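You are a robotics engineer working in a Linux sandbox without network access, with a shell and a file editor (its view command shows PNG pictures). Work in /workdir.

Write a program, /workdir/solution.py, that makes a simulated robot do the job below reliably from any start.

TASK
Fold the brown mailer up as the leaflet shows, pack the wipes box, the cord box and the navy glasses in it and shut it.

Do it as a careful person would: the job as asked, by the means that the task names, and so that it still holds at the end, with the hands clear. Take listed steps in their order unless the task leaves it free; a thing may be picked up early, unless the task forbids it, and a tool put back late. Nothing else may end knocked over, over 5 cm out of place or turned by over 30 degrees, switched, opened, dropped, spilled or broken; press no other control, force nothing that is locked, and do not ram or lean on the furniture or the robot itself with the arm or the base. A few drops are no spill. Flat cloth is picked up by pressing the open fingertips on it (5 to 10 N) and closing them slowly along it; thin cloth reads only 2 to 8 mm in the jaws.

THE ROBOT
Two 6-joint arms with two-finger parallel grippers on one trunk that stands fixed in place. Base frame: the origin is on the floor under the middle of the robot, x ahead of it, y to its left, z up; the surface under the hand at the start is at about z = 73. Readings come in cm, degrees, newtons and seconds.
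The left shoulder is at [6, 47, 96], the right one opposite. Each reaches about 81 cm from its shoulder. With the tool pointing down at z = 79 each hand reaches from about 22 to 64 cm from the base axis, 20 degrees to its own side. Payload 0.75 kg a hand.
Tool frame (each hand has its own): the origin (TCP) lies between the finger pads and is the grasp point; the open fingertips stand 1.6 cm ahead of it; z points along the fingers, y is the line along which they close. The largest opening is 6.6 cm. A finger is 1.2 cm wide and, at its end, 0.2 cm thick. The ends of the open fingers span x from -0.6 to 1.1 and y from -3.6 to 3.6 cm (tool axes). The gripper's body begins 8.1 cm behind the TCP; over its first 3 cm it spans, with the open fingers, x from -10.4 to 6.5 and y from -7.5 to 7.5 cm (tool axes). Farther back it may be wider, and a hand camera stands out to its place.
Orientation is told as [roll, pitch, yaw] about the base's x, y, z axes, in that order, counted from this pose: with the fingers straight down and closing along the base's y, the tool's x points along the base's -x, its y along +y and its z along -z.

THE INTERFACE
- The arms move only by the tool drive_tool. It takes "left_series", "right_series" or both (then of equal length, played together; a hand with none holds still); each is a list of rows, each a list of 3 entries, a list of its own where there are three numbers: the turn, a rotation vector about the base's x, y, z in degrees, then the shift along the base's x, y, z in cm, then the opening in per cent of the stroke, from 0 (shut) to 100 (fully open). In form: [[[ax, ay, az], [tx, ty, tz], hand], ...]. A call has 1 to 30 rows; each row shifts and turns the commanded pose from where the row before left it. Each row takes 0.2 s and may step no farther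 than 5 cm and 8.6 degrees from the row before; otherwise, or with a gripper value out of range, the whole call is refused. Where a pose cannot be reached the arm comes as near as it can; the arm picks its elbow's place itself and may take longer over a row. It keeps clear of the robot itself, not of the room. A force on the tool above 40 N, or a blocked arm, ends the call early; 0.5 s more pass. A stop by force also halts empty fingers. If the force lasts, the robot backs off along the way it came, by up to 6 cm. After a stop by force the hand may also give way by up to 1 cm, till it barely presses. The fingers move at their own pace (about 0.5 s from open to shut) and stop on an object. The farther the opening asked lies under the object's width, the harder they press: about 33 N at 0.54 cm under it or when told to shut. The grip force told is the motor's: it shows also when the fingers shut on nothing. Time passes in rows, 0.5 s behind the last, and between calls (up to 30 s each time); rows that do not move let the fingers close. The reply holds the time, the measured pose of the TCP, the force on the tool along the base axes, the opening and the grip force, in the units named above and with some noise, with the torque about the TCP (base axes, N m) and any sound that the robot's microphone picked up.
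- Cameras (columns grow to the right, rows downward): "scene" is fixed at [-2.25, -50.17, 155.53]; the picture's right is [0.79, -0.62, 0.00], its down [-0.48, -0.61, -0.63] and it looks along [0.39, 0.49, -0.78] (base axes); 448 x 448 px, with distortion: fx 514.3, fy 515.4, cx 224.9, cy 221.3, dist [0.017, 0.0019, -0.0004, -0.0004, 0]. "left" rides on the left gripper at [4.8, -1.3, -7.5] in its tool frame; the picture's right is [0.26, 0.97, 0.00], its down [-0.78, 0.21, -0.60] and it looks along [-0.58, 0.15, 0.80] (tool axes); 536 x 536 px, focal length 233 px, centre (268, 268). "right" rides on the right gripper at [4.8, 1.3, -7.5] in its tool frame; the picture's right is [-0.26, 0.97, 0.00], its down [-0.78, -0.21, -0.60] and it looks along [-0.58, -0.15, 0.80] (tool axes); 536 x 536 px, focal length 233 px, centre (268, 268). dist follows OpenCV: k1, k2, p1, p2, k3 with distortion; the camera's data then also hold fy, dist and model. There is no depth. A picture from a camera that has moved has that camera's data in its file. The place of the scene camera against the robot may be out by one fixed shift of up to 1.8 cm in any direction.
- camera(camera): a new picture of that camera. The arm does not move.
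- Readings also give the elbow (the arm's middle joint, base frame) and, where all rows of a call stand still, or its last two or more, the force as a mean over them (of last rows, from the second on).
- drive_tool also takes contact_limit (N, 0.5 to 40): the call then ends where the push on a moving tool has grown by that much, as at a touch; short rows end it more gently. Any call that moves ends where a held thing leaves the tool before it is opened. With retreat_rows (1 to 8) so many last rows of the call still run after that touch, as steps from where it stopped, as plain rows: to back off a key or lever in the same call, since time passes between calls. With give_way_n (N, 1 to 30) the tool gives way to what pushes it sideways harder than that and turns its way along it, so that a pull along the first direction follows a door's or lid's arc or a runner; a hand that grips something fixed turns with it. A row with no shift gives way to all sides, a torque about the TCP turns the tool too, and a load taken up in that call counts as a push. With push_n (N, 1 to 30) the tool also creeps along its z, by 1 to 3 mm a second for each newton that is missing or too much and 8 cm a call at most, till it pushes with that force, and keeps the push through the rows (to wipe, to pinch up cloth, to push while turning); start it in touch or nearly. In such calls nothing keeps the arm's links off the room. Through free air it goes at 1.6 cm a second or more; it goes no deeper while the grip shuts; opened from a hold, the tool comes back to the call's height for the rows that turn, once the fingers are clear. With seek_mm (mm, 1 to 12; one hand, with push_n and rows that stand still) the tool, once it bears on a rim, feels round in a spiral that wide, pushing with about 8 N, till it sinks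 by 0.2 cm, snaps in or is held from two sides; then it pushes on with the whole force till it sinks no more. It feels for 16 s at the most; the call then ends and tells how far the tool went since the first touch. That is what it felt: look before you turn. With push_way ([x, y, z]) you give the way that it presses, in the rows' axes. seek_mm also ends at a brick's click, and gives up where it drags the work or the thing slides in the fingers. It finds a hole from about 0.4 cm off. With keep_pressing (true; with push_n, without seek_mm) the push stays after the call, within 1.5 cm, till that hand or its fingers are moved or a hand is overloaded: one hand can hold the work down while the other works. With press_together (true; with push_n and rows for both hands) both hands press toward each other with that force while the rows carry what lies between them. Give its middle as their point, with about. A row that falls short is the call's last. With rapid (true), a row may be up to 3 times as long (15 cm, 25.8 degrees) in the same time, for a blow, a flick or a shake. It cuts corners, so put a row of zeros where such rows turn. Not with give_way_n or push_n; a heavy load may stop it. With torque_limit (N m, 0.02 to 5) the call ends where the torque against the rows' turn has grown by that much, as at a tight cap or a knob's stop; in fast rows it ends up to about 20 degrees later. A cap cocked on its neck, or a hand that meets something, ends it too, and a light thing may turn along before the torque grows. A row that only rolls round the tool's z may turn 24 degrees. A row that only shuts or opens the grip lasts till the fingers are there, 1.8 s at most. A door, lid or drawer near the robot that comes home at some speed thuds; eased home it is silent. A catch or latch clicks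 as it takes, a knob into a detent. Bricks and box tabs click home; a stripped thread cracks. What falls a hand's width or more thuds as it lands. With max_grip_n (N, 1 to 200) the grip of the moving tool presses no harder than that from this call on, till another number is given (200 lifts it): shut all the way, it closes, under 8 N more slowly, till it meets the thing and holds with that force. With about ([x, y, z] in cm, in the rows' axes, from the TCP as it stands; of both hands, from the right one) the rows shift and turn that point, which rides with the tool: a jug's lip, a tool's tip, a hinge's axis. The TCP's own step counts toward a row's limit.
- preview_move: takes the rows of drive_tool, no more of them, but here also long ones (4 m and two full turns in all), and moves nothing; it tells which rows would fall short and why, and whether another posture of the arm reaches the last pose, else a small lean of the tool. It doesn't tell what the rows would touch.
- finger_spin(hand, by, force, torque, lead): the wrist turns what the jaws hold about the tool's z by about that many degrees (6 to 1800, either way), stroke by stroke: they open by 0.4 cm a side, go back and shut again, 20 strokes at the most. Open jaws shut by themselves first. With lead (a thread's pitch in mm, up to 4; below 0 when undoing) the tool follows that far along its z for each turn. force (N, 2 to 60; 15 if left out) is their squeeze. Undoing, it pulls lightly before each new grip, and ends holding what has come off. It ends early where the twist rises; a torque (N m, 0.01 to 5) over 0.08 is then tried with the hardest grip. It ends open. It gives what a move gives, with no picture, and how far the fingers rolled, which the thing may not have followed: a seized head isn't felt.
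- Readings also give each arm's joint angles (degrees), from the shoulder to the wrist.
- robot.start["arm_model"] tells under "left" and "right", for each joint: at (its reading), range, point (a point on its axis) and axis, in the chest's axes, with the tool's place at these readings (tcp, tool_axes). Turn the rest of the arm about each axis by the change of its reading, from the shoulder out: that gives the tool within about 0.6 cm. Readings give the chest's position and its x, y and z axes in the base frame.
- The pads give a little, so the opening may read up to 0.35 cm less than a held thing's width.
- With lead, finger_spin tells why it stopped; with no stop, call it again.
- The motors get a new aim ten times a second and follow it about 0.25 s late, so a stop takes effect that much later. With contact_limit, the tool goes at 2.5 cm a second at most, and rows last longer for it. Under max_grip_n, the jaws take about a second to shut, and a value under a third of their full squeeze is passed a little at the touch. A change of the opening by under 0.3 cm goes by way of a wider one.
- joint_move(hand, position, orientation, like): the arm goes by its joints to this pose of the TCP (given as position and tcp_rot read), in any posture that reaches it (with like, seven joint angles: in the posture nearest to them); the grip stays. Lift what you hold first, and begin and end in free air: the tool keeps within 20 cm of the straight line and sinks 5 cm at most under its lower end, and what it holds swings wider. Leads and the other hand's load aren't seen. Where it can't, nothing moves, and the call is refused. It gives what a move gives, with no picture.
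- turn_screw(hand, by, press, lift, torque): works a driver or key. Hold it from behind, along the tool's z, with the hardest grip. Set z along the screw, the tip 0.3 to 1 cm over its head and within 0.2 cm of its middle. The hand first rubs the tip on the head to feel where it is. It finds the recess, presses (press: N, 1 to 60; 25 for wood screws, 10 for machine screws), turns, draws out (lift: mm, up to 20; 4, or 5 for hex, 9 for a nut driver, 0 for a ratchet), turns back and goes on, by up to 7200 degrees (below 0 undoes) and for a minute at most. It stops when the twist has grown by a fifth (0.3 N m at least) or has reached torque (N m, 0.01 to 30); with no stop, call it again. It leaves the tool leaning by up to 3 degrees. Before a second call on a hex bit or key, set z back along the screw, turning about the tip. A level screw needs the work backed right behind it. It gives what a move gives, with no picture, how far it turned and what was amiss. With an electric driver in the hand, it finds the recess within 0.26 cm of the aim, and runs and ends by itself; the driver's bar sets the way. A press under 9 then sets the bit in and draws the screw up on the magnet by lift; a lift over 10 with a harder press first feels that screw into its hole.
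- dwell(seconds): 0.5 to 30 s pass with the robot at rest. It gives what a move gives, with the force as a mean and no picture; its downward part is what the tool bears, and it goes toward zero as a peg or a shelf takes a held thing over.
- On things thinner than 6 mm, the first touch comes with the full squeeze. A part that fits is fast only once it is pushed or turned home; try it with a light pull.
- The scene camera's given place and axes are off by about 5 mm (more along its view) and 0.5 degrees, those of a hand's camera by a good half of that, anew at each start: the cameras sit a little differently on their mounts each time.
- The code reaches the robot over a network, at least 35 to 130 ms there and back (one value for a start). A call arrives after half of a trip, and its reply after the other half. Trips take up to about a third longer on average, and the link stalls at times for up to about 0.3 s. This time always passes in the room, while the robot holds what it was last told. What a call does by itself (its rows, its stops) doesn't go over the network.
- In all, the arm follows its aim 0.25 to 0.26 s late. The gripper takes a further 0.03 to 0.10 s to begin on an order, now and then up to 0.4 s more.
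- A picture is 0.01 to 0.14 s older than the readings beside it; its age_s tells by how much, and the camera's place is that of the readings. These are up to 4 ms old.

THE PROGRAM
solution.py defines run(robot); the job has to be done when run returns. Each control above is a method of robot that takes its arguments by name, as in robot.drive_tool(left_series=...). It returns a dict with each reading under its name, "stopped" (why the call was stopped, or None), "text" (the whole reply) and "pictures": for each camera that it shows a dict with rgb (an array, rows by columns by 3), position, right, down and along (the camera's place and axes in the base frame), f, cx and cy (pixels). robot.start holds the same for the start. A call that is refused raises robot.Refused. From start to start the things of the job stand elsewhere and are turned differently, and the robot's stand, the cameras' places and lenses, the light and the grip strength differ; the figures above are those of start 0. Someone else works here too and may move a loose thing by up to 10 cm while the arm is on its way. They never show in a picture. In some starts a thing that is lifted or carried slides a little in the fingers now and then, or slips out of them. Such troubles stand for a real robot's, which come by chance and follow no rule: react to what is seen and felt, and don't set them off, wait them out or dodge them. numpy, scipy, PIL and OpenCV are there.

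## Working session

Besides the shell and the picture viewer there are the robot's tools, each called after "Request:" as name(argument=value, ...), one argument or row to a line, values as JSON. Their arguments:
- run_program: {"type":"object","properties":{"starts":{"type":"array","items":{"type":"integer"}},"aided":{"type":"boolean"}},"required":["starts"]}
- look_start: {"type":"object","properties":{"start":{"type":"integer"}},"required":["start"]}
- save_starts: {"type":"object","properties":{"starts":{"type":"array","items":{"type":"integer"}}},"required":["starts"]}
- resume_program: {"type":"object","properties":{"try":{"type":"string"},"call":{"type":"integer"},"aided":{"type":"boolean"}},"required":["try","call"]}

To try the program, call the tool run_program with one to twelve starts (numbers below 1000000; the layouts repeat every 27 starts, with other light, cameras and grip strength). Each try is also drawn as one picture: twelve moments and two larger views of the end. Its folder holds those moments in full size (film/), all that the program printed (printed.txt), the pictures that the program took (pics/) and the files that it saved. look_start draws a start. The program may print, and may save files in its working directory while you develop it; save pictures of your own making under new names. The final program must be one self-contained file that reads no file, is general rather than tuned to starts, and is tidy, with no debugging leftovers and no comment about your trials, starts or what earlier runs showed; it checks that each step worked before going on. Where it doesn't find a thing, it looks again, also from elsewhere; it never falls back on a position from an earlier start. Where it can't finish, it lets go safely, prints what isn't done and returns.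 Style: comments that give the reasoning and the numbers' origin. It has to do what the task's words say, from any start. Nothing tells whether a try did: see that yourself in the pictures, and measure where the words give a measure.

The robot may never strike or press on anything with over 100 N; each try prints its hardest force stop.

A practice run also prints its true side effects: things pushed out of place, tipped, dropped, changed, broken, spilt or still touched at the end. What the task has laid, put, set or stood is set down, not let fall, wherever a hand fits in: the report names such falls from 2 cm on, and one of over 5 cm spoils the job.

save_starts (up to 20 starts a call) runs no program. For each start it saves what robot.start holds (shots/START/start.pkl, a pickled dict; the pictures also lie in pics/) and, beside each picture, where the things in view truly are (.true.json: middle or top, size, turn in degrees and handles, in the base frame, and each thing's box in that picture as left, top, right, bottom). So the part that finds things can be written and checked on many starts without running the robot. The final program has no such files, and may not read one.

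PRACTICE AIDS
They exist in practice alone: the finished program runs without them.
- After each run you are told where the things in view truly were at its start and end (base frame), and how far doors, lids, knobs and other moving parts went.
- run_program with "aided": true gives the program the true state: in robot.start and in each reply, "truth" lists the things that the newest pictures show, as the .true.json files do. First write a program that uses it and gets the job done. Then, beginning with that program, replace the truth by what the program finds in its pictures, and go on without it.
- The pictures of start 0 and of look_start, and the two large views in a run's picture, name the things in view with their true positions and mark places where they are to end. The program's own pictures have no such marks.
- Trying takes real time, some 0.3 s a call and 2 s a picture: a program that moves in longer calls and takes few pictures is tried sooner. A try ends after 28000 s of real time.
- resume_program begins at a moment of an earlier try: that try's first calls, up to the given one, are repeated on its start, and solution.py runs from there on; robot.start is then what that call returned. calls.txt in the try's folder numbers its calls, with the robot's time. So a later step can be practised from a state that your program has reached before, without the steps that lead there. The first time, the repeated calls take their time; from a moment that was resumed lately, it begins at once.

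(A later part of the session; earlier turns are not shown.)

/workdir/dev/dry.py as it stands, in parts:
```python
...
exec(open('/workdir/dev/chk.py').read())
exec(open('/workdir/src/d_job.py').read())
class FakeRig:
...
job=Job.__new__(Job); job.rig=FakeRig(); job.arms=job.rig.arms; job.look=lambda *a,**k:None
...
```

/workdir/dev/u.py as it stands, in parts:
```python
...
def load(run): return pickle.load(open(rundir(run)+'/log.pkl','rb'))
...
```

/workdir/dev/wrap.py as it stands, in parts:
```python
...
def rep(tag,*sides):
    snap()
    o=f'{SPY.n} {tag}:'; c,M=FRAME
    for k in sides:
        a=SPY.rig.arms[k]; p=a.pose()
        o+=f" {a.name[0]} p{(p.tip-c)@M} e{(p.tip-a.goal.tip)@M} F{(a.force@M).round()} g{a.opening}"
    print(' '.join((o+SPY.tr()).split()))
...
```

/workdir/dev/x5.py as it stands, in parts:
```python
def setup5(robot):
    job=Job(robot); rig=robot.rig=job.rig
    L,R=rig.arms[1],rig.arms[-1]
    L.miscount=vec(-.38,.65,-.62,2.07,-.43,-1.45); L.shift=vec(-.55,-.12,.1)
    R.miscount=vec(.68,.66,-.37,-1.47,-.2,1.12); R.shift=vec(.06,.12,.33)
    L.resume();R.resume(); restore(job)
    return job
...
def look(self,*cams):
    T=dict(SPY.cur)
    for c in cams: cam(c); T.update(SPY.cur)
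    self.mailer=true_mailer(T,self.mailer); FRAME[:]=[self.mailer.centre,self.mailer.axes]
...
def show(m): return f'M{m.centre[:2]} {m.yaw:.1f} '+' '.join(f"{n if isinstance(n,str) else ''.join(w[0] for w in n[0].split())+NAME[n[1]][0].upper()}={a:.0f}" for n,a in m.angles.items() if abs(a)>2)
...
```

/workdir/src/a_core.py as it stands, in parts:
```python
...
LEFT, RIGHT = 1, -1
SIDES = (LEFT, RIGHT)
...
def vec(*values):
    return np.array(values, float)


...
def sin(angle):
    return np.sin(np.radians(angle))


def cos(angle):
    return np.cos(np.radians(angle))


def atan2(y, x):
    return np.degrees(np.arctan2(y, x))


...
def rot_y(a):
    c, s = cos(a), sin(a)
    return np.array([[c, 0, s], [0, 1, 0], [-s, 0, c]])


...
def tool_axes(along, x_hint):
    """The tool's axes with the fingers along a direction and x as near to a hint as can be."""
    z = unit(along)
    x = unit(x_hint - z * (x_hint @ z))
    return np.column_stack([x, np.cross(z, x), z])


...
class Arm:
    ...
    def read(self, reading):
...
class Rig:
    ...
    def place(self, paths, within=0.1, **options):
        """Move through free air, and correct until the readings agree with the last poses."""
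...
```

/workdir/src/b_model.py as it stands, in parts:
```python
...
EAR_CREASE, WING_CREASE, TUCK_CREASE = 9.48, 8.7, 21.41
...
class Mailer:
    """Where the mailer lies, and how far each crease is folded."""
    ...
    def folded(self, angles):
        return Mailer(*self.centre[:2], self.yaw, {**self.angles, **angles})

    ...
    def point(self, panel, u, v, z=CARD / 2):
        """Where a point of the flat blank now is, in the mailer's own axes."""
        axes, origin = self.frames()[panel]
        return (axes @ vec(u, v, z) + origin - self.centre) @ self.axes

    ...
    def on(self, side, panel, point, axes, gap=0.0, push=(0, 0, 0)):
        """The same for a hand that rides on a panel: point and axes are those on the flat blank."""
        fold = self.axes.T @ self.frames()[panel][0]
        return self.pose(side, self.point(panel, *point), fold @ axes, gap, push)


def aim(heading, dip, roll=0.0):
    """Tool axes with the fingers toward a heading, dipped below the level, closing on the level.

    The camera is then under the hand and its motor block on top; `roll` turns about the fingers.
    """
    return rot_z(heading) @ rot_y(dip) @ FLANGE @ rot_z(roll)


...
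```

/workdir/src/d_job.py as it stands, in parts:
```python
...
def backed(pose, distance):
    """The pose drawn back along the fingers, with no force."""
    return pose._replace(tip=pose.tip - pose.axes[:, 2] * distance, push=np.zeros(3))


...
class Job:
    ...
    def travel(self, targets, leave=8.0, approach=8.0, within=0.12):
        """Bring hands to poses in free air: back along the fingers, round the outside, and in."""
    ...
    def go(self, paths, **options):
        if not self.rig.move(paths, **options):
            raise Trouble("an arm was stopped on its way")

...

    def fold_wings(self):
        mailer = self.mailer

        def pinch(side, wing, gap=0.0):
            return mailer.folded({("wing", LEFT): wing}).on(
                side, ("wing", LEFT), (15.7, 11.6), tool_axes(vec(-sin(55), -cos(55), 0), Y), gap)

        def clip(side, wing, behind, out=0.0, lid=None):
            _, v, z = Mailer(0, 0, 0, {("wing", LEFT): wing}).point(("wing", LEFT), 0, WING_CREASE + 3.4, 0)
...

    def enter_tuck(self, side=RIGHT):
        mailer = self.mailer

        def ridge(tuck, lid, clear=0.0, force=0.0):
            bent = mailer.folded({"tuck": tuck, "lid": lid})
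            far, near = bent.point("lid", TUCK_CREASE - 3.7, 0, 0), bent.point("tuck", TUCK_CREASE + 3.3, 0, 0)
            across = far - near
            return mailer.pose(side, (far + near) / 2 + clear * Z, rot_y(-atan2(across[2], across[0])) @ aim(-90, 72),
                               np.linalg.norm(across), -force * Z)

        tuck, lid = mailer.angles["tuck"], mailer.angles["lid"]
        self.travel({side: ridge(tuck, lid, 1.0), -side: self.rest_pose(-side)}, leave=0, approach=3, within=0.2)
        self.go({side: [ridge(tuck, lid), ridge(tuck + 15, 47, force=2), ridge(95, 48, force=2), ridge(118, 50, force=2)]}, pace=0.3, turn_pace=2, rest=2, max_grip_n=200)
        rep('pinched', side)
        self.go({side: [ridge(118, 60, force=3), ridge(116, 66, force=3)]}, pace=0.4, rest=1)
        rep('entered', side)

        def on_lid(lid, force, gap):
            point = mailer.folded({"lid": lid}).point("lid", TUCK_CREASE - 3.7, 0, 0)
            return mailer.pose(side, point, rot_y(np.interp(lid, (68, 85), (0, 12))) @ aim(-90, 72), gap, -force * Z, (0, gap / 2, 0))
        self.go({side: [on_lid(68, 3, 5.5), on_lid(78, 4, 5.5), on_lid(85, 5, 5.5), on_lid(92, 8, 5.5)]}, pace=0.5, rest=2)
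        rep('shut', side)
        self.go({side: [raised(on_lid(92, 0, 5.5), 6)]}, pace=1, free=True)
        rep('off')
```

Request:
resume_program(
  try="059_start5",
  call=346,
  aided=true,
)

```text
start 5: the program ran to its end; ended at 737 s after 25 calls; force stops 0; side effects: order box lid is still touched; order box left dust is still touched; picture: runs/061_start5/film.png
truly, at the start (base frame, cm): brown mailer middle [33.8, 1.3, 73.1], turned -87.0 degrees; wipes box middle [56.7, -19.9, 73.8], turned 136.0 degrees; brown mailer inside top [34.2, 1.4, 73.3], turned -87.0 degrees; cord box middle [57.9, 21.3, 73.8], turned 0.0 degrees; navy glasses middle [33.9, -26.8, 74.3], turned -11.0 degrees; brown mailer left outer wall middle [33.1, 14.3, 73.1], turned to -0.0 degrees (shut 90.0, open 0.0); brown mailer left back ear middle [41.3, 13.5, 73.1], turned to 0.0 degrees (shut 90.0, open 0.0); brown mailer left wall top middle [32.9, 17.8, 73.1], turned to -0.0 degrees (shut 90.0, open 0.0); brown mailer back wall middle [42.1, 1.8, 73.1], turned to -0.0 degrees (shut 90.0, open 0.0); brown mailer left front ear middle [25.0, 12.6, 73.1], turned to -0.0 degrees (shut 90.0, open 0.0); brown mailer front wall middle [25.5, 0.9, 73.1], turned to -0.0 degrees (shut 90.0, open 0.0); navy glasses right temple middle [33.5, -25.9, 73.8], turned to 87.6 degrees (shut 88.0, open 0.0); brown mailer left inner wall middle [32.7, 21.2, 73.1], turned to -0.0 degrees (shut 90.0, open 0.0); navy glasses left temple middle [34.5, -26.0, 73.2], turned to 85.0 degrees (shut 85.0, open 0.0); brown mailer left lid wing middle [49.6, 13.2, 73.1], turned to 0.0 degrees (shut 90.0, open 0.0); orange sunglasses middle [39.6, -44.9, 73.9], turned -87.0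 degrees
truly, at the end (base frame, cm): brown mailer middle [37.3, 12.6, 73.2], turned -91.0 degrees; wipes box middle [37.2, 9.4, 74.1], turned 178.0 degrees; brown mailer inside top [37.7, 12.6, 73.3], turned -91.0 degrees; cord box middle [37.4, 15.9, 74.1], turned -1.0 degrees; navy glasses middle [37.5, 12.4, 76.2], turned 88.0 degrees; brown mailer left lid wing middle [39.1, 20.0, 83.6], turned to 124.7 degrees (shut 90.0, open 0.0); brown mailer lid middle [40.7, 12.5, 84.2], turned to 17.2 degrees (shut 90.0, open 0.0); brown mailer left wall top middle [37.5, 22.1, 79.6], turned to 77.4 degrees (shut 90.0, open 0.0); brown mailer tuck flap middle [36.5, 12.6, 89.7], turned to 55.7 degrees (shut 90.0, open 0.0); brown mailer left outer wall middle [37.5, 22.5, 76.3], turned to 89.7 degrees (shut 90.0, open 0.0); brown mailer back wall middle [42.4, 12.5, 76.3], turned to 91.2 degrees (shut 90.0, open 0.0); navy glasses right temple middle [36.6, 11.9, 75.7], turned to 87.6 degrees (shut 88.0, open 0.0); navy glasses left temple middle [36.6, 12.9, 75.1], turned to 85.0 degrees (shut 85.0, open 0.0); brown mailer front wall middle [32.0, 12.7, 76.3], turned to 87.5 degrees (shut 90.0, open 0.0); brown mailer right lid wing middle [38.4, 3.3, 83.5], turned to 76.8 degrees (shut 90.0, open 0.0); brown mailer right wall top middle [37.1, 3.1, 79.4], turned to 91.2 degrees (shut 90.0, open 0.0)
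truly, parts that move: brown mailer left outer wall turns from 90 (shut) to 0 (open) degrees: -0 at the start, -0 to 89.7 on the way, 89.7 at the end; brown mailer left back ear turns from 90 (shut) to 0 (open) degrees: 0 at the start, 0 to 89.5 on the way, 89.5 at the end; brown mailer left wall top turns from 90 (shut) to 0 (open) degrees: -0 at the start, -0 to 77.6 on the way, 77.4 at the end; brown mailer back wall turns from 90 (shut) to 0 (open) degrees: -0 at the start, -0 to 91.2 on the way, 91.2 at the end; brown mailer left front ear turns from 90 (shut) to 0 (open) degrees: -0 at the start, -0 to 89.5 on the way, 89.5 at the end; brown mailer front wall turns from 90 (shut) to 0 (open) degrees: -0 at the start, -0 to 87.5 on the way, 87.5 at the end; navy glasses right temple turns from 88 (shut) to 0 (open) degrees: 87.6 at the start, 87.6 to 87.6 on the way, 87.6 at the end; brown mailer left inner wall turns from 90 (shut) to 0 (open) degrees: -0 at the start, -0 to 101.8 on the way, 101.8 at the end
350 grip: l p[ 7.04 11.65 10.59] e[0.21 0.05 0.11] F[-2. 3. 1.] g0.2 r p[ 6.77 -11.66 10.27] e[-0. -0.06 -0.22] F[1. 0. 0.] g0.2 | M[36.3, 2.0, 73.2] 3 t0 lbe=89 liw=102 low=90 lwt=78 l=-15 rbe=89 rfe=89 riw=88 row=90 rwt=91
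354 let go: l p[ 3.82 12.68 16.57] e[0. 0. 0.] F[ 1. -2. -1.] g3.0 | M[36.5, 2.1, 73.4] 1 t1 bw=87 llw=47 lwt=78 l=-14 rbe=89 rfe=89 riw=88 rlw=57 row=90 rwt=91 tf=56
357 105: l p[ 6.51 8.52 11.62] e[0.26 0.25 0.02] F[-1. 2. 1.] g4.97 | M[36.5, 2.1, 73.4] 1 t1 lbe=89 liw=102 llw=106 low=90 lwt=78 l=-14 rbe=89 riw=88 rlw=57 row=90 rwt=91 tf=56
358 169: l p[ 7.04 5.91 11.45] e[0.3 0.22 0.01] F[-2. 3. 1.] g1.25 | M[36.6, 1.8, 73.4] 2 t1 lbe=89 liw=102 llw=165 low=90 lwt=78 l=-15 rbe=89 riw=88 rlw=58 row=90 rwt=91 tf=56
361 let go: r p[ 3.78 -12.68 16.87] e[0. 0. 0.] F[ 2. 1. -1.] g3.0 | M[36.6, 1.7, 73.2] 4 t1 bw=87 lbe=89 lfe=89 liw=102 llw=169 low=90 lwt=78 l=-16 rlw=47 rwt=91 tf=56
364 105: r p[ 6.45 -8.57 11.38] e[ 0.2 -0.31 -0.22] F[-2. -3. 0.] g5.0 | M[36.1, 2.6, 73.1] 3 t0 bw=87 lbe=89 llw=172 lwt=78 l=-16 rbe=89 riw=88 rlw=92 row=90 rwt=91 tf=56
  # 365 ['stopped in row 15 (right hand): the held thing left the tool; the commanded pose is now the measured one']
366 169: r p[ 7.04 -6.62 11.18] e[ 0.3 -0.93 -0.26] F[ 3. -1. 2.] g0.95 | M[36.4, 3.9, 73.3] 3 t1 bw=87 lbe=89 llw=172 lwt=78 l=-15 rbe=89 riw=88 rlw=140 row=90 rwt=91 tf=56
368 lid: l p[1.55 6.03 9.69] e[0.47 0.34 0.56] F[-1. 2. 2.] g1.05 r p[ 1.55 -6.91 9.06] e[ 0.48 -1.22 -0.07] F[ 1. -2. 4.] g0.9 | M[36.5, 4.0, 73.1] 0 t0 liw=102 llw=172 lwt=77 l=47 rbe=90 rfe=89 riw=88 rlw=113 row=90 rwt=91 tf=56
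370 clip: l p[ 4.55 6.15 12.05] e[1.05 0.45 0.85] F[-2. 4. -0.] g1.02 r p[ 4.28 -7.05 11.17] e[ 0.78 -1.36 -0.03] F[-1. -4. 0.] g0.0 | M[37.8, 4.5, 73.6] 1 t4 lbe=90 liw=102 llw=172 low=90 lwt=77 l=13 rbe=90 riw=88 rlw=87 row=90 rwt=91 tf=56
371 ABORT an arm was stopped on its way: l p[ 3.26 15.07 11.92] e[ 0.52 -0.08 0.97] F[ 2. -1. 0.] g4.55 r p[ 2.82 -15.81 11.02] e[ 0.08 -0.66 0.08] F[ 1. 1. -2.] g4.55 | M[37.3, 12.6, 73.2] -1 t0 bw=91 lbe=90 lfe=90 liw=102 llw=125 low=90 lwt=77 l=17 tf=56
```

```bash
cd /workdir; ./q | head -12
```

```text
350 grip: l p[ 7.04 11.65 10.59] e[0.21 0.05 0.11] F[-2. 3. 1.] g0.2 r p[ 6.77 -11.66 10.27] e[-0. -0.06 -0.22] F[1. 0. 0.] g0.2 | M[36.3, 2.0, 73.2] 3 t0 l=-15
354 let go: l p[ 3.82 12.68 16.57] e[0. 0. 0.] F[ 1. -2. -1.] g3.0 | M[36.5, 2.1, 73.4] 1 t1 bw=87 llw=47 l=-14 rlw=57 tf=56
357 105: l p[ 6.51 8.52 11.62] e[0.26 0.25 0.02] F[-1. 2. 1.] g4.97 | M[36.5, 2.1, 73.4] 1 t1 llw=106 l=-14 rlw=57 tf=56
358 169: l p[ 7.04 5.91 11.45] e[0.3 0.22 0.01] F[-2. 3. 1.] g1.25 | M[36.6, 1.8, 73.4] 2 t1 llw=165 l=-15 rlw=58 tf=56
361 let go: r p[ 3.78 -12.68 16.87] e[0. 0. 0.] F[ 2. 1. -1.] g3.0 | M[36.6, 1.7, 73.2] 4 t1 bw=87 llw=169 l=-16 rlw=47 tf=56
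364 105: r p[ 6.45 -8.57 11.38] e[ 0.2 -0.31 -0.22] F[-2. -3. 0.] g5.0 | M[36.1, 2.6, 73.1] 3 t0 bw=87 llw=172 l=-16 rlw=92 tf=56
  # 365 ['stopped in row 15 (right hand): the held thing left the tool; the commanded pose is now the measured one']
366 169: r p[ 7.04 -6.62 11.18] e[ 0.3 -0.93 -0.26] F[ 3. -1. 2.] g0.95 | M[36.4, 3.9, 73.3] 3 t1 bw=87 llw=172 l=-15 rlw=140 tf=56
368 lid: l p[1.55 6.03 9.69] e[0.47 0.34 0.56] F[-1. 2. 2.] g1.05 r p[ 1.55 -6.91 9.06] e[ 0.48 -1.22 -0.07] F[ 1. -2. 4.] g0.9 | M[36.5, 4.0, 73.1] 0 t0 llw=172 l=47 rlw=113
370 clip: l p[ 4.55 6.15 12.05] e[1.05 0.45 0.85] F[-2. 4. -0.] g1.02 r p[ 4.28 -7.05 11.17] e[ 0.78 -1.36 -0.03] F[-1. -4. 0.] g0.0 | M[37.8, 4.5, 73.6] 1 t4 llw=172 l=13 ri
371 ABORT an arm was stopped on its way: l p[ 3.26 15.07 11.92] e[ 0.52 -0.08 0.97] F[ 2. -1. 0.] g4.55 r p[ 2.82 -15.81 11.02] e[ 0.08 -0.66 0.08] F[ 1. 1. -2.] g4.55 | M[37.3, 12.6, 73.2] -1 t0 bw=91 l
```

```bash
cd /workdir; python3 - <<'E'
import pickle
for run in('060','061'):
  L=pickle.load(open(f'runs/{run}_start5/log.pkl','rb'))
  for d in L:
    if 358<=d['n']<=371 and 'left_opening' in d: print(run,d['n'],d['time_s'],d['left_opening'],d['left_finger_force'],d['right_opening'],d['right_finger_force'])
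E
```

```text
060 358 694.7 4.97 0.1 0.2 25.8
060 359 697.7 1.8 0.8 0.2 26.0
060 360 699.5 0.6 6.3 0.2 25.5
060 361 704.5 0.6 5.3 0.2 26.1
060 362 705.9 0.6 5.6 3.0 0.2
060 363 707.1 0.6 5.9 3.0 0.1
060 364 711.0 0.6 5.6 4.0 0.0
060 365 713.8 0.6 5.3 5.0 0.6
060 366 716.8 0.6 5.7 1.73 1.7
060 367 718.6 0.6 6.0 0.7 13.6
060 368 722.8 4.53 0.1 4.47 0.0
061 358 697.6 1.25 2.9 0.2 26.2
061 359 702.6 0.9 0.7 0.2 25.9
061 360 704.0 0.9 1.3 3.0 0.1
061 361 705.1 0.9 1.1 3.0 0.0
061 362 711.4 0.9 0.8 4.0 0.2
061 363 712.2 0.9 0.9 4.0 0.0
061 364 715.5 0.9 1.0 5.0 0.0
061 365 719.1 0.95 2.1 0.95 3.6
061 366 720.0 0.97 3.2 0.95 3.3
061 367 726.1 1.05 4.4 0.9 1.9
061 368 727.3 1.05 4.9 0.9 2.0
061 369 731.0 1.02 3.7 0.9 1.5
061 370 733.0 1.02 4.2 0.0 21.0
061 371 737.2 4.55 1.6 4.55 0.1
```

```bash
cd /workdir; python3 - <<'E'
s=open('src/d_job.py').read()
a=s.index('    def fold_wings'); b=s.index('    def enter_tuck')
s=s[:a]+'''    def on_tuck(self, side, **angles):
        return self.mailer.folded(angles).on(side, "tuck", (25.0, 4.6), tool_axes(vec(-sin(12), -cos(12), 0), X))

    def pinch(self, side, pose):
        self.travel({side: pose._replace(gap=3.5)}, leave=0, approach=7, within=0.25)
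        self.go({side: pose}, rest=2, max_grip_n=200)
        rep('pinch', side)

    def let_go(self, side):
        pose = self.arms[side].goal._replace(gap=3.0, push=np.zeros(3))
        self.go({side: pose}, rest=2)
        self.go({side: backed(pose, 7)}, free=True)
        rep('let go')

    def crease_tuck(self, side=RIGHT):
        self.pinch(side, self.on_tuck(side))
        self.go({side: [self.on_tuck(side, tuck=angle)._replace(push=-2 * Z)
                        for angle in np.linspace(self.mailer.angles["tuck"], 118, 8)]})
        rep('tuck', side)
        self.go({side: [self.on_tuck(side, tuck=angle) for angle in (100, 85, 70, 56)]})
        self.mailer = self.mailer.folded({"tuck": 56})
        rep('56')

    def fold_wing(self, side):
        mailer, name = self.mailer, ("wing", LEFT)

        def twist(angle):
            return mailer.folded({name: angle}).on(side, name, (15.7, 11.6), tool_axes(vec(-sin(55), -cos(55), 0), Y))

        def clip(angle, behind, out=0.0, radius=3.4):
            _, v, z = Mailer(0, 0, 0, {name: angle}).point(name, 0, WING_CREASE + radius, 0)
            return mailer.on(side, "lid", (16.6, v + out + 0.1, (z - behind) / 2),
                             tool_axes(vec(-sin(30), -cos(30), 0), X), z + behind)

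        self.pinch(side, twist(mailer.angles["wing", side]))
        self.go({side: [twist(angle) for angle in (20, 40, 60, 80, 96, 80, 62, 48)]})
        self.let_go(side)
        self.rig.place({side: [clip(43, 1.5, 4), clip(43, 1.5, 1)]}, within=0.2)
        self.go({side: [clip(angle, 1.5) for angle in (50, 70, 90, 105)]}, pace=0.5)
        rep('105', side)
        self.go({side: [clip(angle, 0.0) for angle in (125, 145, 160, 168)]}, pace=0.3)
        self.go({side: clip(170, 0.0)._replace(gap=0.0)}, rest=6, max_grip_n=10)
        rep('clip', side)
        self.go({side: [clip(angle, behind, out, radius) for angle, behind, out, radius in (
            (160, 0.1, 0, 3.4), (140, 0.3, 0, 4.4), (110, 0.5, 0, 5.8), (90, 0.6, 1, 5.8), (90, 0.6, 7, 5.8))]}, pace=0.7, free=True)
        self.mailer = mailer.folded({("wing", side): 92})
        rep('off')

    def lower_lid(self, side=LEFT):
        self.go({side: [self.on_tuck(side, lid=angle) for angle in np.linspace(self.mailer.angles["lid"], 58, 8)]}, pace=1.2)
        rep('58', side)
        self.go({side: [self.on_tuck(side, lid=angle) for angle in (48, 38, 28)]}, pace=1.2)
        self.let_go(side)

'''+s[b:]
open('src/d_job.py','w').write(s)
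E
cat > dev/e36.py <<'E'
def main(robot):
    self=job=setup5(robot); job.look()
    job.crease_tuck(); job.fold_wing(1); job.pinch(1,job.on_tuck(1)); job.let_go(-1); job.fold_wing(-1)
    job.look('left','right','scene'); rep(show(job.mailer))
    if min(job.mailer.angles['wing',k] for k in SIDES)<84: return
    job.lower_lid(); job.look('left','right','scene'); rep(show(job.mailer))
    if job.mailer.angles['lid']>15: job.enter_tuck(); job.look('left','right','scene'); rep(show(job.mailer))
E
B="'front':88,'back':87,**EARS(90),**SIDEW(90)"
./d "start(Mailer(36,2,3,{$B,'lid':-14})); job.crease_tuck(); job.fold_wing(1); job.pinch(1,job.on_tuck(1)); job.let_go(-1); job.fold_wing(-1); job.lower_lid()" | sed -E 's/ fin[-+]1\/(lid|wing|tuck)=[-0-9.]+//g' | grep -v '\]$' | cut -c1-200; ./mk e36 58 335
```

```text
-- pinch
-- tuck
-- 56
-- pinch
-- let go
-- 105
-- clip
-- off
-- pinch
-- let go
-- pinch
-- let go
-- 105
-- clip
-- off
-- 58
-- let go
```

Request:
resume_program(
  try="058_start5",
  call=335,
  aided=true,
)

```text
start 5: the program ran to its end; ended at 682 s after 15 calls; force stops 0; side effects: order box flap is still touched; picture: runs/062_start5/film.png
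truly, at the start (base frame, cm): brown mailer middle [33.8, 1.3, 73.1], turned -87.0 degrees; wipes box middle [56.7, -19.9, 73.8], turned 136.0 degrees; brown mailer inside top [34.2, 1.4, 73.3], turned -87.0 degrees; cord box middle [57.9, 21.3, 73.8], turned 0.0 degrees; navy glasses middle [33.9, -26.8, 74.3], turned -11.0 degrees; brown mailer left outer wall middle [33.1, 14.3, 73.1], turned to -0.0 degrees (shut 90.0, open 0.0); brown mailer left back ear middle [41.3, 13.5, 73.1], turned to 0.0 degrees (shut 90.0, open 0.0); brown mailer left wall top middle [32.9, 17.8, 73.1], turned to -0.0 degrees (shut 90.0, open 0.0); brown mailer back wall middle [42.1, 1.8, 73.1], turned to -0.0 degrees (shut 90.0, open 0.0); brown mailer left front ear middle [25.0, 12.6, 73.1], turned to -0.0 degrees (shut 90.0, open 0.0); brown mailer front wall middle [25.5, 0.9, 73.1], turned to -0.0 degrees (shut 90.0, open 0.0); navy glasses right temple middle [33.5, -25.9, 73.8], turned to 87.6 degrees (shut 88.0, open 0.0); brown mailer left inner wall middle [32.7, 21.2, 73.1], turned to -0.0 degrees (shut 90.0, open 0.0); navy glasses left temple middle [34.5, -26.0, 73.2], turned to 85.0 degrees (shut 85.0, open 0.0); brown mailer left lid wing middle [49.6, 13.2, 73.1], turned to 0.0 degrees (shut 90.0, open 0.0); orange sunglasses middle [39.6, -44.9, 73.9], turned -87.0 degrees
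truly, at the end (base frame, cm): brown mailer middle [56.0, 3.0, 77.6], turned -85.0 degrees; wipes box middle [54.8, -0.2, 76.9], turned -176.0 degrees; cord box middle [54.1, 6.5, 76.8], turned 4.0 degrees; navy glasses middle [51.9, 2.8, 76.7], turned 91.0 degrees; brown mailer tuck flap middle [43.2, 1.9, 93.0], turned to -14.0 degrees (shut 90.0, open 0.0); brown mailer right lid wing middle [50.0, -8.6, 87.9], turned to 0.0 degrees (shut 90.0, open 0.0); brown mailer lid middle [49.1, 2.4, 88.0], turned to -4.6 degrees (shut 90.0, open 0.0); brown mailer left lid wing middle [48.0, 13.3, 87.8], turned to 9.2 degrees (shut 90.0, open 0.0); brown mailer right wall top middle [51.3, -6.9, 80.7], turned to 91.2 degrees (shut 90.0, open 0.0); brown mailer left wall top middle [49.7, 12.0, 80.9], turned to 77.4 degrees (shut 90.0, open 0.0); brown mailer right back ear middle [55.6, -6.6, 81.5], turned to 89.4 degrees (shut 90.0, open 0.0); brown mailer back wall middle [55.9, 3.0, 83.6], turned to 90.4 degrees (shut 90.0, open 0.0); brown mailer right inner wall middle [53.9, -6.3, 79.1], turned to 88.2 degrees (shut 90.0, open 0.0); brown mailer right outer wall middle [54.0, -7.0, 79.1], turned to 89.6 degrees (shut 90.0, open 0.0); brown mailer left inner wall middle [52.3, 11.9, 79.3], turned to 101.8 degrees (shut 90.0, open 0.0); brown mailer left outer wall middle [52.4, 12.6, 79.2], turned to 89.7 degrees (shut 90.0, open 0.0)
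truly, parts that move: brown mailer left outer wall turns from 90 (shut) to 0 (open) degrees: -0 at the start, -0 to 89.7 on the way, 89.7 at the end; brown mailer left back ear turns from 90 (shut) to 0 (open) degrees: 0 at the start, 0 to 89.5 on the way, 89.5 at the end; brown mailer left wall top turns from 90 (shut) to 0 (open) degrees: -0 at the start, -0 to 77.6 on the way, 77.4 at the end; brown mailer back wall turns from 90 (shut) to 0 (open) degrees: -0 at the start, -0 to 90.4 on the way, 90.4 at the end; brown mailer left front ear turns from 90 (shut) to 0 (open) degrees: -0 at the start, -0 to 89.5 on the way, 89.5 at the end; brown mailer front wall turns from 90 (shut) to 0 (open) degrees: -0 at the start, -0 to -0 on the way, -0 at the end; navy glasses right temple turns from 88 (shut) to 0 (open) degrees: 87.6 at the start, 87.6 to 87.7 on the way, 87.7 at the end; brown mailer left inner wall turns from 90 (shut) to 0 (open) degrees: -0 at the start, -0 to 101.8 on the way, 101.8 at the end
339 pinch: r p[ 9.95 -4.65 19.23] e[ 0.07 -0.05 -0.02] F[-0. -0. -2.] g0.2 | M[36.6, 1.9, 73.4] 4 t3 bw=87 lfe=89 liw=102 llw=-1 low=90 lwt=78 l=-17 rbe=89 rwt=91 tf=-1
340 tuck: r p[ 4.98 -4.66 14.9 ] e[-0.17 -0.06 -0.39] F[-1. -1. 0.] g0.2 | M[59.4, 3.4, 82.7] 4 t86 bw=90 llw=-1 l=4 rbe=89 rfe=89 riw=88 row=90 rwt=91 tf=8
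341 56: | M[56.3, 3.2, 77.6] 5 t63 bw=90 llw=-1 l=-4 rbe=89 rfe=89 riw=88 row=90 rwt=91 tf=-16
346 pinch: l p[ 7.24 11.89 10.31] e[ 0.34 0.29 -0.14] F[ 3. 7. -5.] g0.0 | M[56.2, 2.8, 77.6] 4 t58 lbe=90 lfe=90 liw=102 llw=20 low=90 lwt=77 l=-4 rbe=89 rwt=91 tf=-14
350 ABORT an arm was stopped on its way: l p[ 2.87 11.83 18.33] e[-0.97 -1.5 0.78] F[ 2. -1. 1.] g3.0 r p[ 7.45 -5.04 20.03] e[ 0.93 -0.44 1.3 ] F[ 0. -1. 1.] g0.2 | M[56.0, 3.0, 77.6] 5 t59 bw=90 llw=9 lwt=77 l=-5 rbe=89 rfe=89 riw=88 row=90 rwt=91 tf=-14
```

```bash
cd /workdir; ./q | head -20
```

```text
339 pinch: r p[ 9.95 -4.65 19.23] e[ 0.07 -0.05 -0.02] F[-0. -0. -2.] g0.2 | M[36.6, 1.9, 73.4] 4 t3 bw=87 llw=-1 l=-17 tf=-1
340 tuck: r p[ 4.98 -4.66 14.9 ] e[-0.17 -0.06 -0.39] F[-1. -1. 0.] g0.2 | M[59.4, 3.4, 82.7] 4 t86 bw=90 llw=-1 l=4 tf=8
341 56: | M[56.3, 3.2, 77.6] 5 t63 bw=90 llw=-1 l=-4 tf=-16
346 pinch: l p[ 7.24 11.89 10.31] e[ 0.34 0.29 -0.14] F[ 3. 7. -5.] g0.0 | M[56.2, 2.8, 77.6] 4 t58 llw=20 l=-4 tf=-14
350 ABORT an arm was stopped on its way: l p[ 2.87 11.83 18.33] e[-0.97 -1.5 0.78] F[ 2. -1. 1.] g3.0 r p[ 7.45 -5.04 20.03] e[ 0.93 -0.44 1.3 ] F[ 0. -1. 1.] g0.2 | M[56.0, 3.0, 77.6] 5 t59 bw=90 llw=9 
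```

```bash
cd /workdir; python3 - <<'E'
s=open('src/d_job.py').read()
s=s.replace('''    def pinch(self, side, pose):''','''    def on_wing(self, side, angle):
        return self.mailer.folded({("wing", LEFT): angle}).on(
            side, ("wing", LEFT), (15.7, 11.6), tool_axes(vec(-sin(55), -cos(55), 0), Y))

    def clip(self, side, angle, behind, out=0.0, radius=3.4, **angles):
        _, v, z = Mailer(0, 0, 0, {("wing", LEFT): angle}).point(("wing", LEFT), 0, WING_CREASE + radius, 0)
        return self.mailer.folded(angles).on(side, "lid", (16.6, v + out + 0.1, (z - behind) / 2),
                                             tool_axes(vec(-sin(30), -cos(30), 0), X), z + behind)

    def pinch(self, side, pose):''')
s=s.replace('''        self.pinch(side, self.on_tuck(side))
        self.go({side: [self.on_tuck(side, tuck=angle)._replace(push=-2 * Z)
                        for angle''','''        self.pinch(-side, self.on_wing(-side, self.mailer.angles["wing", -side]))
        self.pinch(side, self.on_tuck(side))
        self.go({side: [self.on_tuck(side, tuck=angle) for angle''')
a=s.index('    def fold_wing'); b=s.index('    def enter_tuck')
s=s[:a]+'''    def fold_wing(self, side):
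        self.go({side: [self.on_wing(side, angle) for angle in (20, 40, 60, 80, 96, 80, 62, 48)]})
        self.let_go(side)
        self.rig.place({side: [self.clip(side, 43, 1.5, out) for out in (4, 1)]}, within=0.2)
        self.go({side: [self.clip(side, angle, 1.5) for angle in (50, 70, 90, 105)]}, pace=0.5)
        rep('105', side)
        self.go({side: [self.clip(side, angle, 0.0) for angle in (125, 145, 160, 168)]}, pace=0.3)
        self.go({side: self.clip(side, 170, 0.0)._replace(gap=0.0)}, rest=6, max_grip_n=12)
        rep('clip', side)

    def unclip(self, side):
        self.go({side: [self.clip(side, *stage) for stage in (
            (160, 0.1, 0, 3.4), (140, 0.3, 0, 4.4), (110, 0.5, 0, 5.8), (90, 0.6, 1, 5.8), (90, 0.6, 7, 5.8))]}, pace=0.7, free=True)
        self.mailer = self.mailer.folded({("wing", side): 92})
        rep('off')

    def lower_lid(self, side):
        way = (*np.linspace(self.mailer.angles["lid"], 58, 6), 46, 35, 24)
        self.go({side: [self.clip(side, 170, 0.0, lid=angle)._replace(gap=0.0, push=-2 * Z) for angle in way[:6]]})
        rep('58', side)
        self.go({side: [self.clip(side, 170, 0.0, lid=angle)._replace(gap=0.0, push=-2 * Z) for angle in way[6:]]})
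        rep('24', side)
        self.mailer = self.mailer.folded({"lid": 24})

'''+s[b:]
open('src/d_job.py','w').write(s)
E
cat > dev/e36.py <<'E'
def main(robot):
    self=job=setup5(robot); job.look()
    job.crease_tuck(); job.fold_wing(1); job.unclip(1); job.pinch(1,job.on_tuck(1)); job.let_go(-1); job.pinch(-1,job.on_wing(-1,0)); job.fold_wing(-1)
    job.let_go(1); job.lower_lid(-1); job.unclip(-1)
    job.look('left','right','scene'); rep(show(job.mailer))
    if min(job.mailer.angles['wing',k] for k in SIDES)<84: return
    if job.mailer.angles['lid']>12: job.enter_tuck(); job.look('left','right','scene'); rep(show(job.mailer))
E
./mk e36 58 335; python3 -c "import ast;ast.parse(open('solution.py').read())"
```

```text
(no output)
```

Request:
resume_program(
  try="058_start5",
  call=335,
  aided=true,
)

```text
start 5: the program ran to its end; ended at 768 s after 49 calls; force stops 0; side effects: order box lid is still touched; picture: runs/063_start5/film.png
truly, at the start (base frame, cm): brown mailer middle [33.8, 1.3, 73.1], turned -87.0 degrees; wipes box middle [56.7, -19.9, 73.8], turned 136.0 degrees; brown mailer inside top [34.2, 1.4, 73.3], turned -87.0 degrees; cord box middle [57.9, 21.3, 73.8], turned 0.0 degrees; navy glasses middle [33.9, -26.8, 74.3], turned -11.0 degrees; brown mailer left outer wall middle [33.1, 14.3, 73.1], turned to -0.0 degrees (shut 90.0, open 0.0); brown mailer left back ear middle [41.3, 13.5, 73.1], turned to 0.0 degrees (shut 90.0, open 0.0); brown mailer left wall top middle [32.9, 17.8, 73.1], turned to -0.0 degrees (shut 90.0, open 0.0); brown mailer back wall middle [42.1, 1.8, 73.1], turned to -0.0 degrees (shut 90.0, open 0.0); brown mailer left front ear middle [25.0, 12.6, 73.1], turned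 to -0.0 degrees (shut 90.0, open 0.0); brown mailer front wall middle [25.5, 0.9, 73.1], turned to -0.0 degrees (shut 90.0, open 0.0); navy glasses right temple middle [33.5, -25.9, 73.8], turned to 87.6 degrees (shut 88.0, open 0.0); brown mailer left inner wall middle [32.7, 21.2, 73.1], turned to -0.0 degrees (shut 90.0, open 0.0); navy glasses left temple middle [34.5, -26.0, 73.2], turned to 85.0 degrees (shut 85.0, open 0.0); brown mailer left lid wing middle [49.6, 13.2, 73.1], turned to 0.0 degrees (shut 90.0, open 0.0); orange sunglasses middle [39.6, -44.9, 73.9], turned -87.0 degrees
truly, at the end (base frame, cm): brown mailer middle [37.0, 2.5, 73.1], turned -86.0 degrees; wipes box middle [37.3, -0.8, 74.1], turned -176.0 degrees; navy glasses middle [37.6, 2.2, 76.2], turned 94.0 degrees; brown mailer tuck flap middle [33.7, 2.3, 87.8], turned to 54.9 degrees (shut 90.0, open 0.0); brown mailer lid middle [39.3, 2.6, 83.6], turned to 32.4 degrees (shut 90.0, open 0.0); brown mailer right lid wing middle [37.9, -5.6, 82.4], turned to 103.2 degrees (shut 90.0, open 0.0); brown mailer right wall top middle [37.6, -7.0, 79.4], turned to 91.1 degrees (shut 90.0, open 0.0); brown mailer left lid wing middle [36.8, 11.0, 82.3], turned to 94.4 degrees (shut 90.0, open 0.0); navy glasses right temple middle [36.8, 1.6, 75.7], turned to 87.6 degrees (shut 88.0, open 0.0); brown mailer front wall middle [31.7, 2.2, 76.3], turned to 87.5 degrees (shut 90.0, open 0.0); brown mailer right inner wall middle [37.6, -6.6, 76.4], turned to 88.3 degrees (shut 90.0, open 0.0); brown mailer back wall middle [42.1, 2.8, 76.3], turned to 91.2 degrees (shut 90.0, open 0.0); brown mailer right outer wall middle [37.6, -7.3, 76.3], turned to 89.6 degrees (shut 90.0, open 0.0);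 navy glasses left temple middle [36.7, 2.6, 75.1], turned to 85.0 degrees (shut 85.0, open 0.0); brown mailer right front ear middle [34.6, -7.2, 76.3], turned to 89.4 degrees (shut 90.0, open 0.0); brown mailer left wall top middle [36.4, 12.0, 79.5], turned to 77.3 degrees (shut 90.0, open 0.0)
truly, parts that move: brown mailer left outer wall turns from 90 (shut) to 0 (open) degrees: -0 at the start, -0 to 89.7 on the way, 89.7 at the end; brown mailer left back ear turns from 90 (shut) to 0 (open) degrees: 0 at the start, 0 to 89.5 on the way, 89.5 at the end; brown mailer left wall top turns from 90 (shut) to 0 (open) degrees: -0 at the start, -0 to 77.6 on the way, 77.3 at the end; brown mailer back wall turns from 90 (shut) to 0 (open) degrees: -0 at the start, -0 to 91.2 on the way, 91.2 at the end; brown mailer left front ear turns from 90 (shut) to 0 (open) degrees: -0 at the start, -0 to 89.5 on the way, 89.5 at the end; brown mailer front wall turns from 90 (shut) to 0 (open) degrees: -0 at the start, -0 to 87.5 on the way, 87.5 at the end; navy glasses right temple turns from 88 (shut) to 0 (open) degrees: 87.6 at the start, 87.6 to 87.6 on the way, 87.6 at the end; brown mailer left inner wall turns from 90 (shut) to 0 (open) degrees: -0 at the start, -0 to 101.9 on the way, 101.9 at the end
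87 lbe=89 lfe=89 liw=102 llw=-1 low=90 lwt=78 l=-16 rwt=91 tf=56
349 let go: | M[36.2, 1.7, 73.3] 4 t1 bw=87 lbe=89 liw=102 llw=44 low=90 lwt=78 l=-15 rbe=89 rwt=91 tf=55
352 105: l p[ 6.82 8.49 11.68] e[0.47 0.42 0.1 ] F[-2. 3. 0.] g5.0 | M[36.8, 1.6, 73.4] 4 t2 bw=87 lbe=89 lfe=89 liw=102 llw=99 low=90 lwt=78 l=-15 rwt=91 tf=54
354 clip: l p[ 7.36 5.99 11.42] e[0.5 0.51 0.01] F[-2. 4. 1.] g0.55 | M[36.7, 1.1, 73.5] 4 t3 bw=87 lbe=89 lfe=89 liw=102 llw=172 low=90 lwt=78 l=-18 rwt=91 tf=57
355 off: | M[36.9, 1.6, 73.5] 3 t3 lbe=89 lfe=89 liw=102 llw=95 low=90 lwt=78 l=-16 rbe=89 rwt=91 tf=55
358 pinch: l p[ 6.84 4.82 18.81] e[0.32 0.22 0.08] F[ 3. -1. 0.] g0.2 | M[36.6, 1.4, 73.5] 4 t2 bw=87 lbe=89 liw=102 llw=95 low=90 lwt=78 l=-15 rbe=89 rwt=91 tf=54
360 let go: | M[36.2, 1.5, 73.4] 3 t2 bw=87 lbe=89 liw=102 llw=95 low=90 lwt=78 l=-15 rbe=89 rwt=91 tf=53
364 pinch: r p[ 6.64 -11.36 10.47] e[-0.21 0.24 0.01] F[2. 4. 0.] g0.2 | M[36.0, 1.5, 73.3] 4 t2 bw=87 llw=95 lwt=78 l=-16 rbe=89 rfe=89 riw=88 row=90 rwt=91 tf=54
368 let go: | M[35.6, 1.5, 73.4] 4 t2 bw=87 lbe=89 llw=95 lwt=78 l=-17 rbe=89 riw=88 rlw=44 row=90 rwt=91 tf=55
372 105: r p[ 6.94 -8.78 11.62] e[ 0.6 -0.71 0.04] F[-2. -3. 1.] g4.97 | M[35.7, 1.8, 73.4] 4 t2 bw=87 llw=95 lwt=78 l=-16 rbe=89 rfe=89 riw=88 rlw=106 row=90 rwt=91 tf=54
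374 clip: r p[ 7.01 -5.57 11.51] e[ 0.15 -0.09 0.1 ] F[-3. -3. 1.] g0.65 | M[35.8, 2.2, 73.5] 5 t2 bw=87 llw=95 l=-15 rbe=89 rfe=89 riw=88 rlw=172 row=90 rwt=91 tf=55
376 let go: | M[36.1, 2.2, 73.2] 3 t1 bw=87 llw=95 l=-16 rbe=89 rfe=89 riw=88 rlw=172 row=90 rwt=91 tf=55
377 58: r p[ 1.03 -5.52 9.19] e[-0.06 -0.04 0.03] F[ 0. -0. 3.] g0.62 | M[36.1, 2.2, 73.1] 2 t0 bw=91 l=53 rbe=90 rfe=89 riw=88 rlw=172 row=90 rwt=91 tf=55
378 24: r p[ 3.49 -5.65 11. ] e[ 0.13 -0.18 -0.14] F[-2. -2. 2.] g0.62 | M[36.4, 2.2, 73.2] 2 t0 bw=91 llw=95 l=20 rbe=90 rfe=89 riw=88 rlw=172 row=90 rwt=91 tf=55
379 off: | M[37.0, 2.4, 73.1] 4 t0 lbe=90 llw=94 lwt=77 l=22 rbe=90 rfe=89 riw=88 rlw=103 row=90 rwt=91 tf=55
382 M[37.03 2.4 ] 3.9 front=88 back=87 lid=22 tuck=55 beL=90 feL=90 oL=90 tL=77 iL=102 wL=94 beR=90 feR=89 oR=90 tR=91 iR=88 wR=103: | M[37.0, 2.4, 73.1] 4 t0 lfe=90 liw=102 llw=94 low=90 lwt=77 l=22 riw=88 rlw=103 row=90 rwt=91 tf=55
384 ABORT an arm was stopped on its way: l p[-2.11 21.03 15.02] e[-0.11 0.03 0.02] F[0. 1. 1.] g6.5 r p[-1.63 -2.39 16.03] e[-2.92 -2.39 0.39] F[0. 0. 1.] g6.4 | M[37.0, 2.5, 73.1] 4 t0 bw=91 fw=88 llw=94 l=32 riw=88 rlw=103 row=90 rwt=91 tf=55
```

```bash
cd /workdir; ./q | head -18
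```

```text
339 pinch: l p[ 7.05 11.61 10.51] e[0.15 0.01 0.07] F[ 3. -1. 1.] g0.2 | M[35.9, 1.9, 73.1] 4 t0 bw=87 llw=-2 l=-16
343 pinch: r p[ 9.78 -4.61 19.08] e[-0.1 -0.01 -0.18] F[2. 1. 0.] g0.2 | M[35.7, 1.8, 73.2] 4 t0 bw=87 llw=-1 l=-16
344 tuck: r p[ 5.1 -4.66 15.35] e[-0.05 -0.06 0.06] F[-1. -1. 2.] g0.2 | M[35.7, 1.8, 73.1] 4 t0 llw=-1 l=-15 tf=116
345 56: | M[35.6, 1.8, 73.2] 4 t0 bw=87 llw=-1 l=-16 tf=56
349 let go: | M[36.2, 1.7, 73.3] 4 t1 bw=87 llw=44 l=-15 tf=55
352 105: l p[ 6.82 8.49 11.68] e[0.47 0.42 0.1 ] F[-2. 3. 0.] g5.0 | M[36.8, 1.6, 73.4] 4 t2 bw=87 llw=99 l=-15 tf=54
354 clip: l p[ 7.36 5.99 11.42] e[0.5 0.51 0.01] F[-2. 4. 1.] g0.55 | M[36.7, 1.1, 73.5] 4 t3 bw=87 llw=172 l=-18 tf=57
355 off: | M[36.9, 1.6, 73.5] 3 t3 llw=95 l=-16 tf=55
358 pinch: l p[ 6.84 4.82 18.81] e[0.32 0.22 0.08] F[ 3. -1. 0.] g0.2 | M[36.6, 1.4, 73.5] 4 t2 bw=87 llw=95 l=-15 tf=54
360 let go: | M[36.2, 1.5, 73.4] 3 t2 bw=87 llw=95 l=-15 tf=53
364 pinch: r p[ 6.64 -11.36 10.47] e[-0.21 0.24 0.01] F[2. 4. 0.] g0.2 | M[36.0, 1.5, 73.3] 4 t2 bw=87 llw=95 l=-16 tf=54
368 let go: | M[35.6, 1.5, 73.4] 4 t2 bw=87 llw=95 l=-17 rlw=44 tf=55
372 105: r p[ 6.94 -8.78 11.62] e[ 0.6 -0.71 0.04] F[-2. -3. 1.] g4.97 | M[35.7, 1.8, 73.4] 4 t2 bw=87 llw=95 l=-16 rlw=106 tf=54
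374 clip: r p[ 7.01 -5.57 11.51] e[ 0.15 -0.09 0.1 ] F[-3. -3. 1.] g0.65 | M[35.8, 2.2, 73.5] 5 t2 bw=87 llw=95 l=-15 rlw=172 tf=55
376 let go: | M[36.1, 2.2, 73.2] 3 t1 bw=87 llw=95 l=-16 rlw=172 tf=55
377 58: r p[ 1.03 -5.52 9.19] e[-0.06 -0.04 0.03] F[ 0. -0. 3.] g0.62 | M[36.1, 2.2, 73.1] 2 t0 bw=91 l=53 rlw=172 tf=55
378 24: r p[ 3.49 -5.65 11. ] e[ 0.13 -0.18 -0.14] F[-2. -2. 2.] g0.62 | M[36.4, 2.2, 73.2] 2 t0 bw=91 llw=95 l=20 rlw=172 tf=55
379 off: | M[37.0, 2.4, 73.1] 4 t0 llw=94 l=22 rlw=103 tf=55
```

```bash
cd /workdir; python3 - <<'E'
import pickle,numpy as np
np.set_printoptions(precision=2,suppress=True)
L=pickle.load(open(f'runs/063_start5/log.pkl','rb'))
for d in L:
    if d['n'] in(379,383,384): print(d['n'],[l for l in d['text'].split('\n') if not l.startswith(('left','chest'))], d['goal'][-1][0], d['goal'][-1][1][:,2])
E
B="'front':88,'back':87,**EARS(90),**SIDEW(90)"
python3 dev/dry.py "start(Mailer(37,2.4,4,{$B,'lid':22,'tuck':55})); job.arms[-1].goal=job.clip(-1,90,.6,7,5.8); job.enter_tuck()" | sed -E 's/\[l q[^]]*\]\]//' | head -6 | cut -c1-200
```

```text
379 ['time_s: 760.5', 'right_position: [38.65, -15.87, 84.38]', 'right_tcp_rot: [39.9, 54.0, -53.4]', 'right_wrist_force: [1.5, 0.5, -1.2]', 'right_ft_torque: [0.01, 0.01, -0.02]', 'right_opening: 6.4', 'right_finger_force: 0.1', 'right_joint angles: [24.4, 27.0, 0.0, 125.7, 107.5, 51.1, 4.4]', 'right_elbow: [23.21, -39.22, 120.0]', "right joints allow a turn about the tool's z of: [170.0, -180.0]"] [ 38.2  -13.92  83.34] [ 0.12  0.88 -0.47]
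383 ['time_s: 766.8', 'right_position: [39.33, -3.66, 92.46]', 'right_tcp_rot: [53.1, -14.2, 74.2]', 'right_wrist_force: [-0.9, -0.1, -0.9]', 'right_ft_torque: [0.01, 0.03, 0.01]', 'right_opening: 6.4', 'right_finger_force: 0.0', 'right_joint angles: [37.1, 69.7, 0.0, 14.1, 53.4, 115.3, -28.5]', 'right_elbow: [30.09, -28.79, 100.79]', "right joints allow a turn about the tool's z of: [200.0, -140.0]"] [39.79 -1.59 89.94] [-0.73  0.33 -0.6 ]
384 ['time_s: 768.0', 'right_position: [36.87, -0.87, 90.6]', 'right_tcp_rot: [46.7, -15.9, 81.2]', 'right_wrist_force: [0.3, 0.3, 1.2]', 'right_ft_torque: [0.0, 0.0, 0.0]', 'right_opening: 6.4', 'right_finger_force: 0.1', 'right_joint angles: [42.0, 71.5, 0.0, 11.1, 48.0, 113.5, -32.6]', 'right_elbow: [28.61, -26.69, 99.89]', "right joints allow a turn about the tool's z of: [210.0, -140.0]"] [38.32  2.49 88.63] [-0.69  0.26 -0.67]
[ 2.5 -15.8 10.5]:  [r q[ 25 28 121 102 50 12]] hands 34.6 tip/tip
[ 2.5 -15.8 10.5]:  [r q[ 25 28 121 102 50 12]] hands 34.6 tip/tip
[ -0.5 -22.1 13. ]:  [r q[ 14 40 100 64 89 -37]] hands 39.6 tip/tip
[ 3.4 -0.7 17.7]:  [r q[ 41 71 11 47 116 -31]!!] hands 18.6 rail/block
[ 1.3 0.1 15.7]:  [r q[ 43 72 11 46 114 -31]!!] hands 15.4 rail/block
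[ 1.3 0.1 14.7]:  [r q[ 43 73 11 46 113 -31]!!] hands 15.5 rail/block
```

```bash
cd /workdir; python3 - <<'E'
s=open('src/d_job.py').read()
s=s.replace('''            return mailer.pose(side, (far + near) / 2 + clear * Z, rot_y(-atan2(across[2], across[0])) @ aim(-90, 72),
                               np.linalg.norm(across), -force * Z)''','''            gap = np.linalg.norm(across)
            return mailer.pose(side, near + vec(0, 1.5, clear), rot_y(-min(atan2(across[2], across[0]), 15)) @ aim(-90, 68),
                               gap, -force * Z, (0, -gap / 2, 0))''')
s=s.replace('''.point("lid", TUCK_CREASE - 3.7, 0, 0)
            return mailer.pose(side, point, rot_y(np.interp(lid, (68, 85), (0, 12))) @ aim(-90, 72)''','''.point("lid", TUCK_CREASE - 3.7, 1.5, 0)
            return mailer.pose(side, point, rot_y(np.interp(lid, (68, 85), (0, 12))) @ aim(-90, 68)''')
open('src/d_job.py','w').write(s)
E
B="'front':88,'back':87,**EARS(90),**SIDEW(90)"
python3 dev/dry.py "start(Mailer(37,2.4,4,{$B,'lid':22,'tuck':55})); job.arms[-1].goal=job.clip(-1,90,.6,7,5.8); job.enter_tuck()" | sed -E 's/\[l q[^]]*\]\]//' | cut -c1-100 | sed -n 4,12p; cat > dev/e37.py <<'E'
def main(robot):
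    self=job=setup5(robot); job.look(); job.mailer.angles['back']=91
    job.enter_tuck(); job.look('left','right','scene'); rep(show(job.mailer)); robot.dwell(seconds=10); rep('end')
E
./mk e37 63 382
```

```text
[ 3.5 -2.4 17.6]:  [r q[ 39 71 11 49 114 -31]!!] hands 21.0 rail/block
[ 1.4 -1.4 15.7]:  [r q[ 41 73 11 48 112 -31]!!] hands 17.7 rail/block
[ 1.4 -1.4 14.7]:  [r q[ 41 73 11 48 111 -32]!!] hands 17.7 rail/block
[-1.5 -1.6 11.7]:  [r q[ 49 42 67 27 66 -52] fin-1/lid=-3.2] hands 14.2 fin-1/block
[-1.2 -1.6 11. ]:  [r q[ 52 37 77 19 51 -52] fin-1/lid=-2.6 cam/tuck=0.5 fin-1/tuck=-0.6] hands 14.1
[-0.8 -1.6 10.5]:  [r q[ 56 34 85 9 37 -46] fin-1/lid=-1.3 rail/tuck=0.6 cam/tuck=-0.0 fin-1/tuck=-2
-- pinched
[-1.3 -1.6 9.1]:  [r q[ 58 33 89 3 31 -42] rail/tuck=-0.6 fin-1/tuck=-2.8] hands 14.2 fin-1/block
[-1.6 -1.6 8.2]:  [r q[ 58 34 90 3 29 -42] rail/tuck=-1.8 fin-1/tuck=-2.7] hands 14.2 fin-1/block
```

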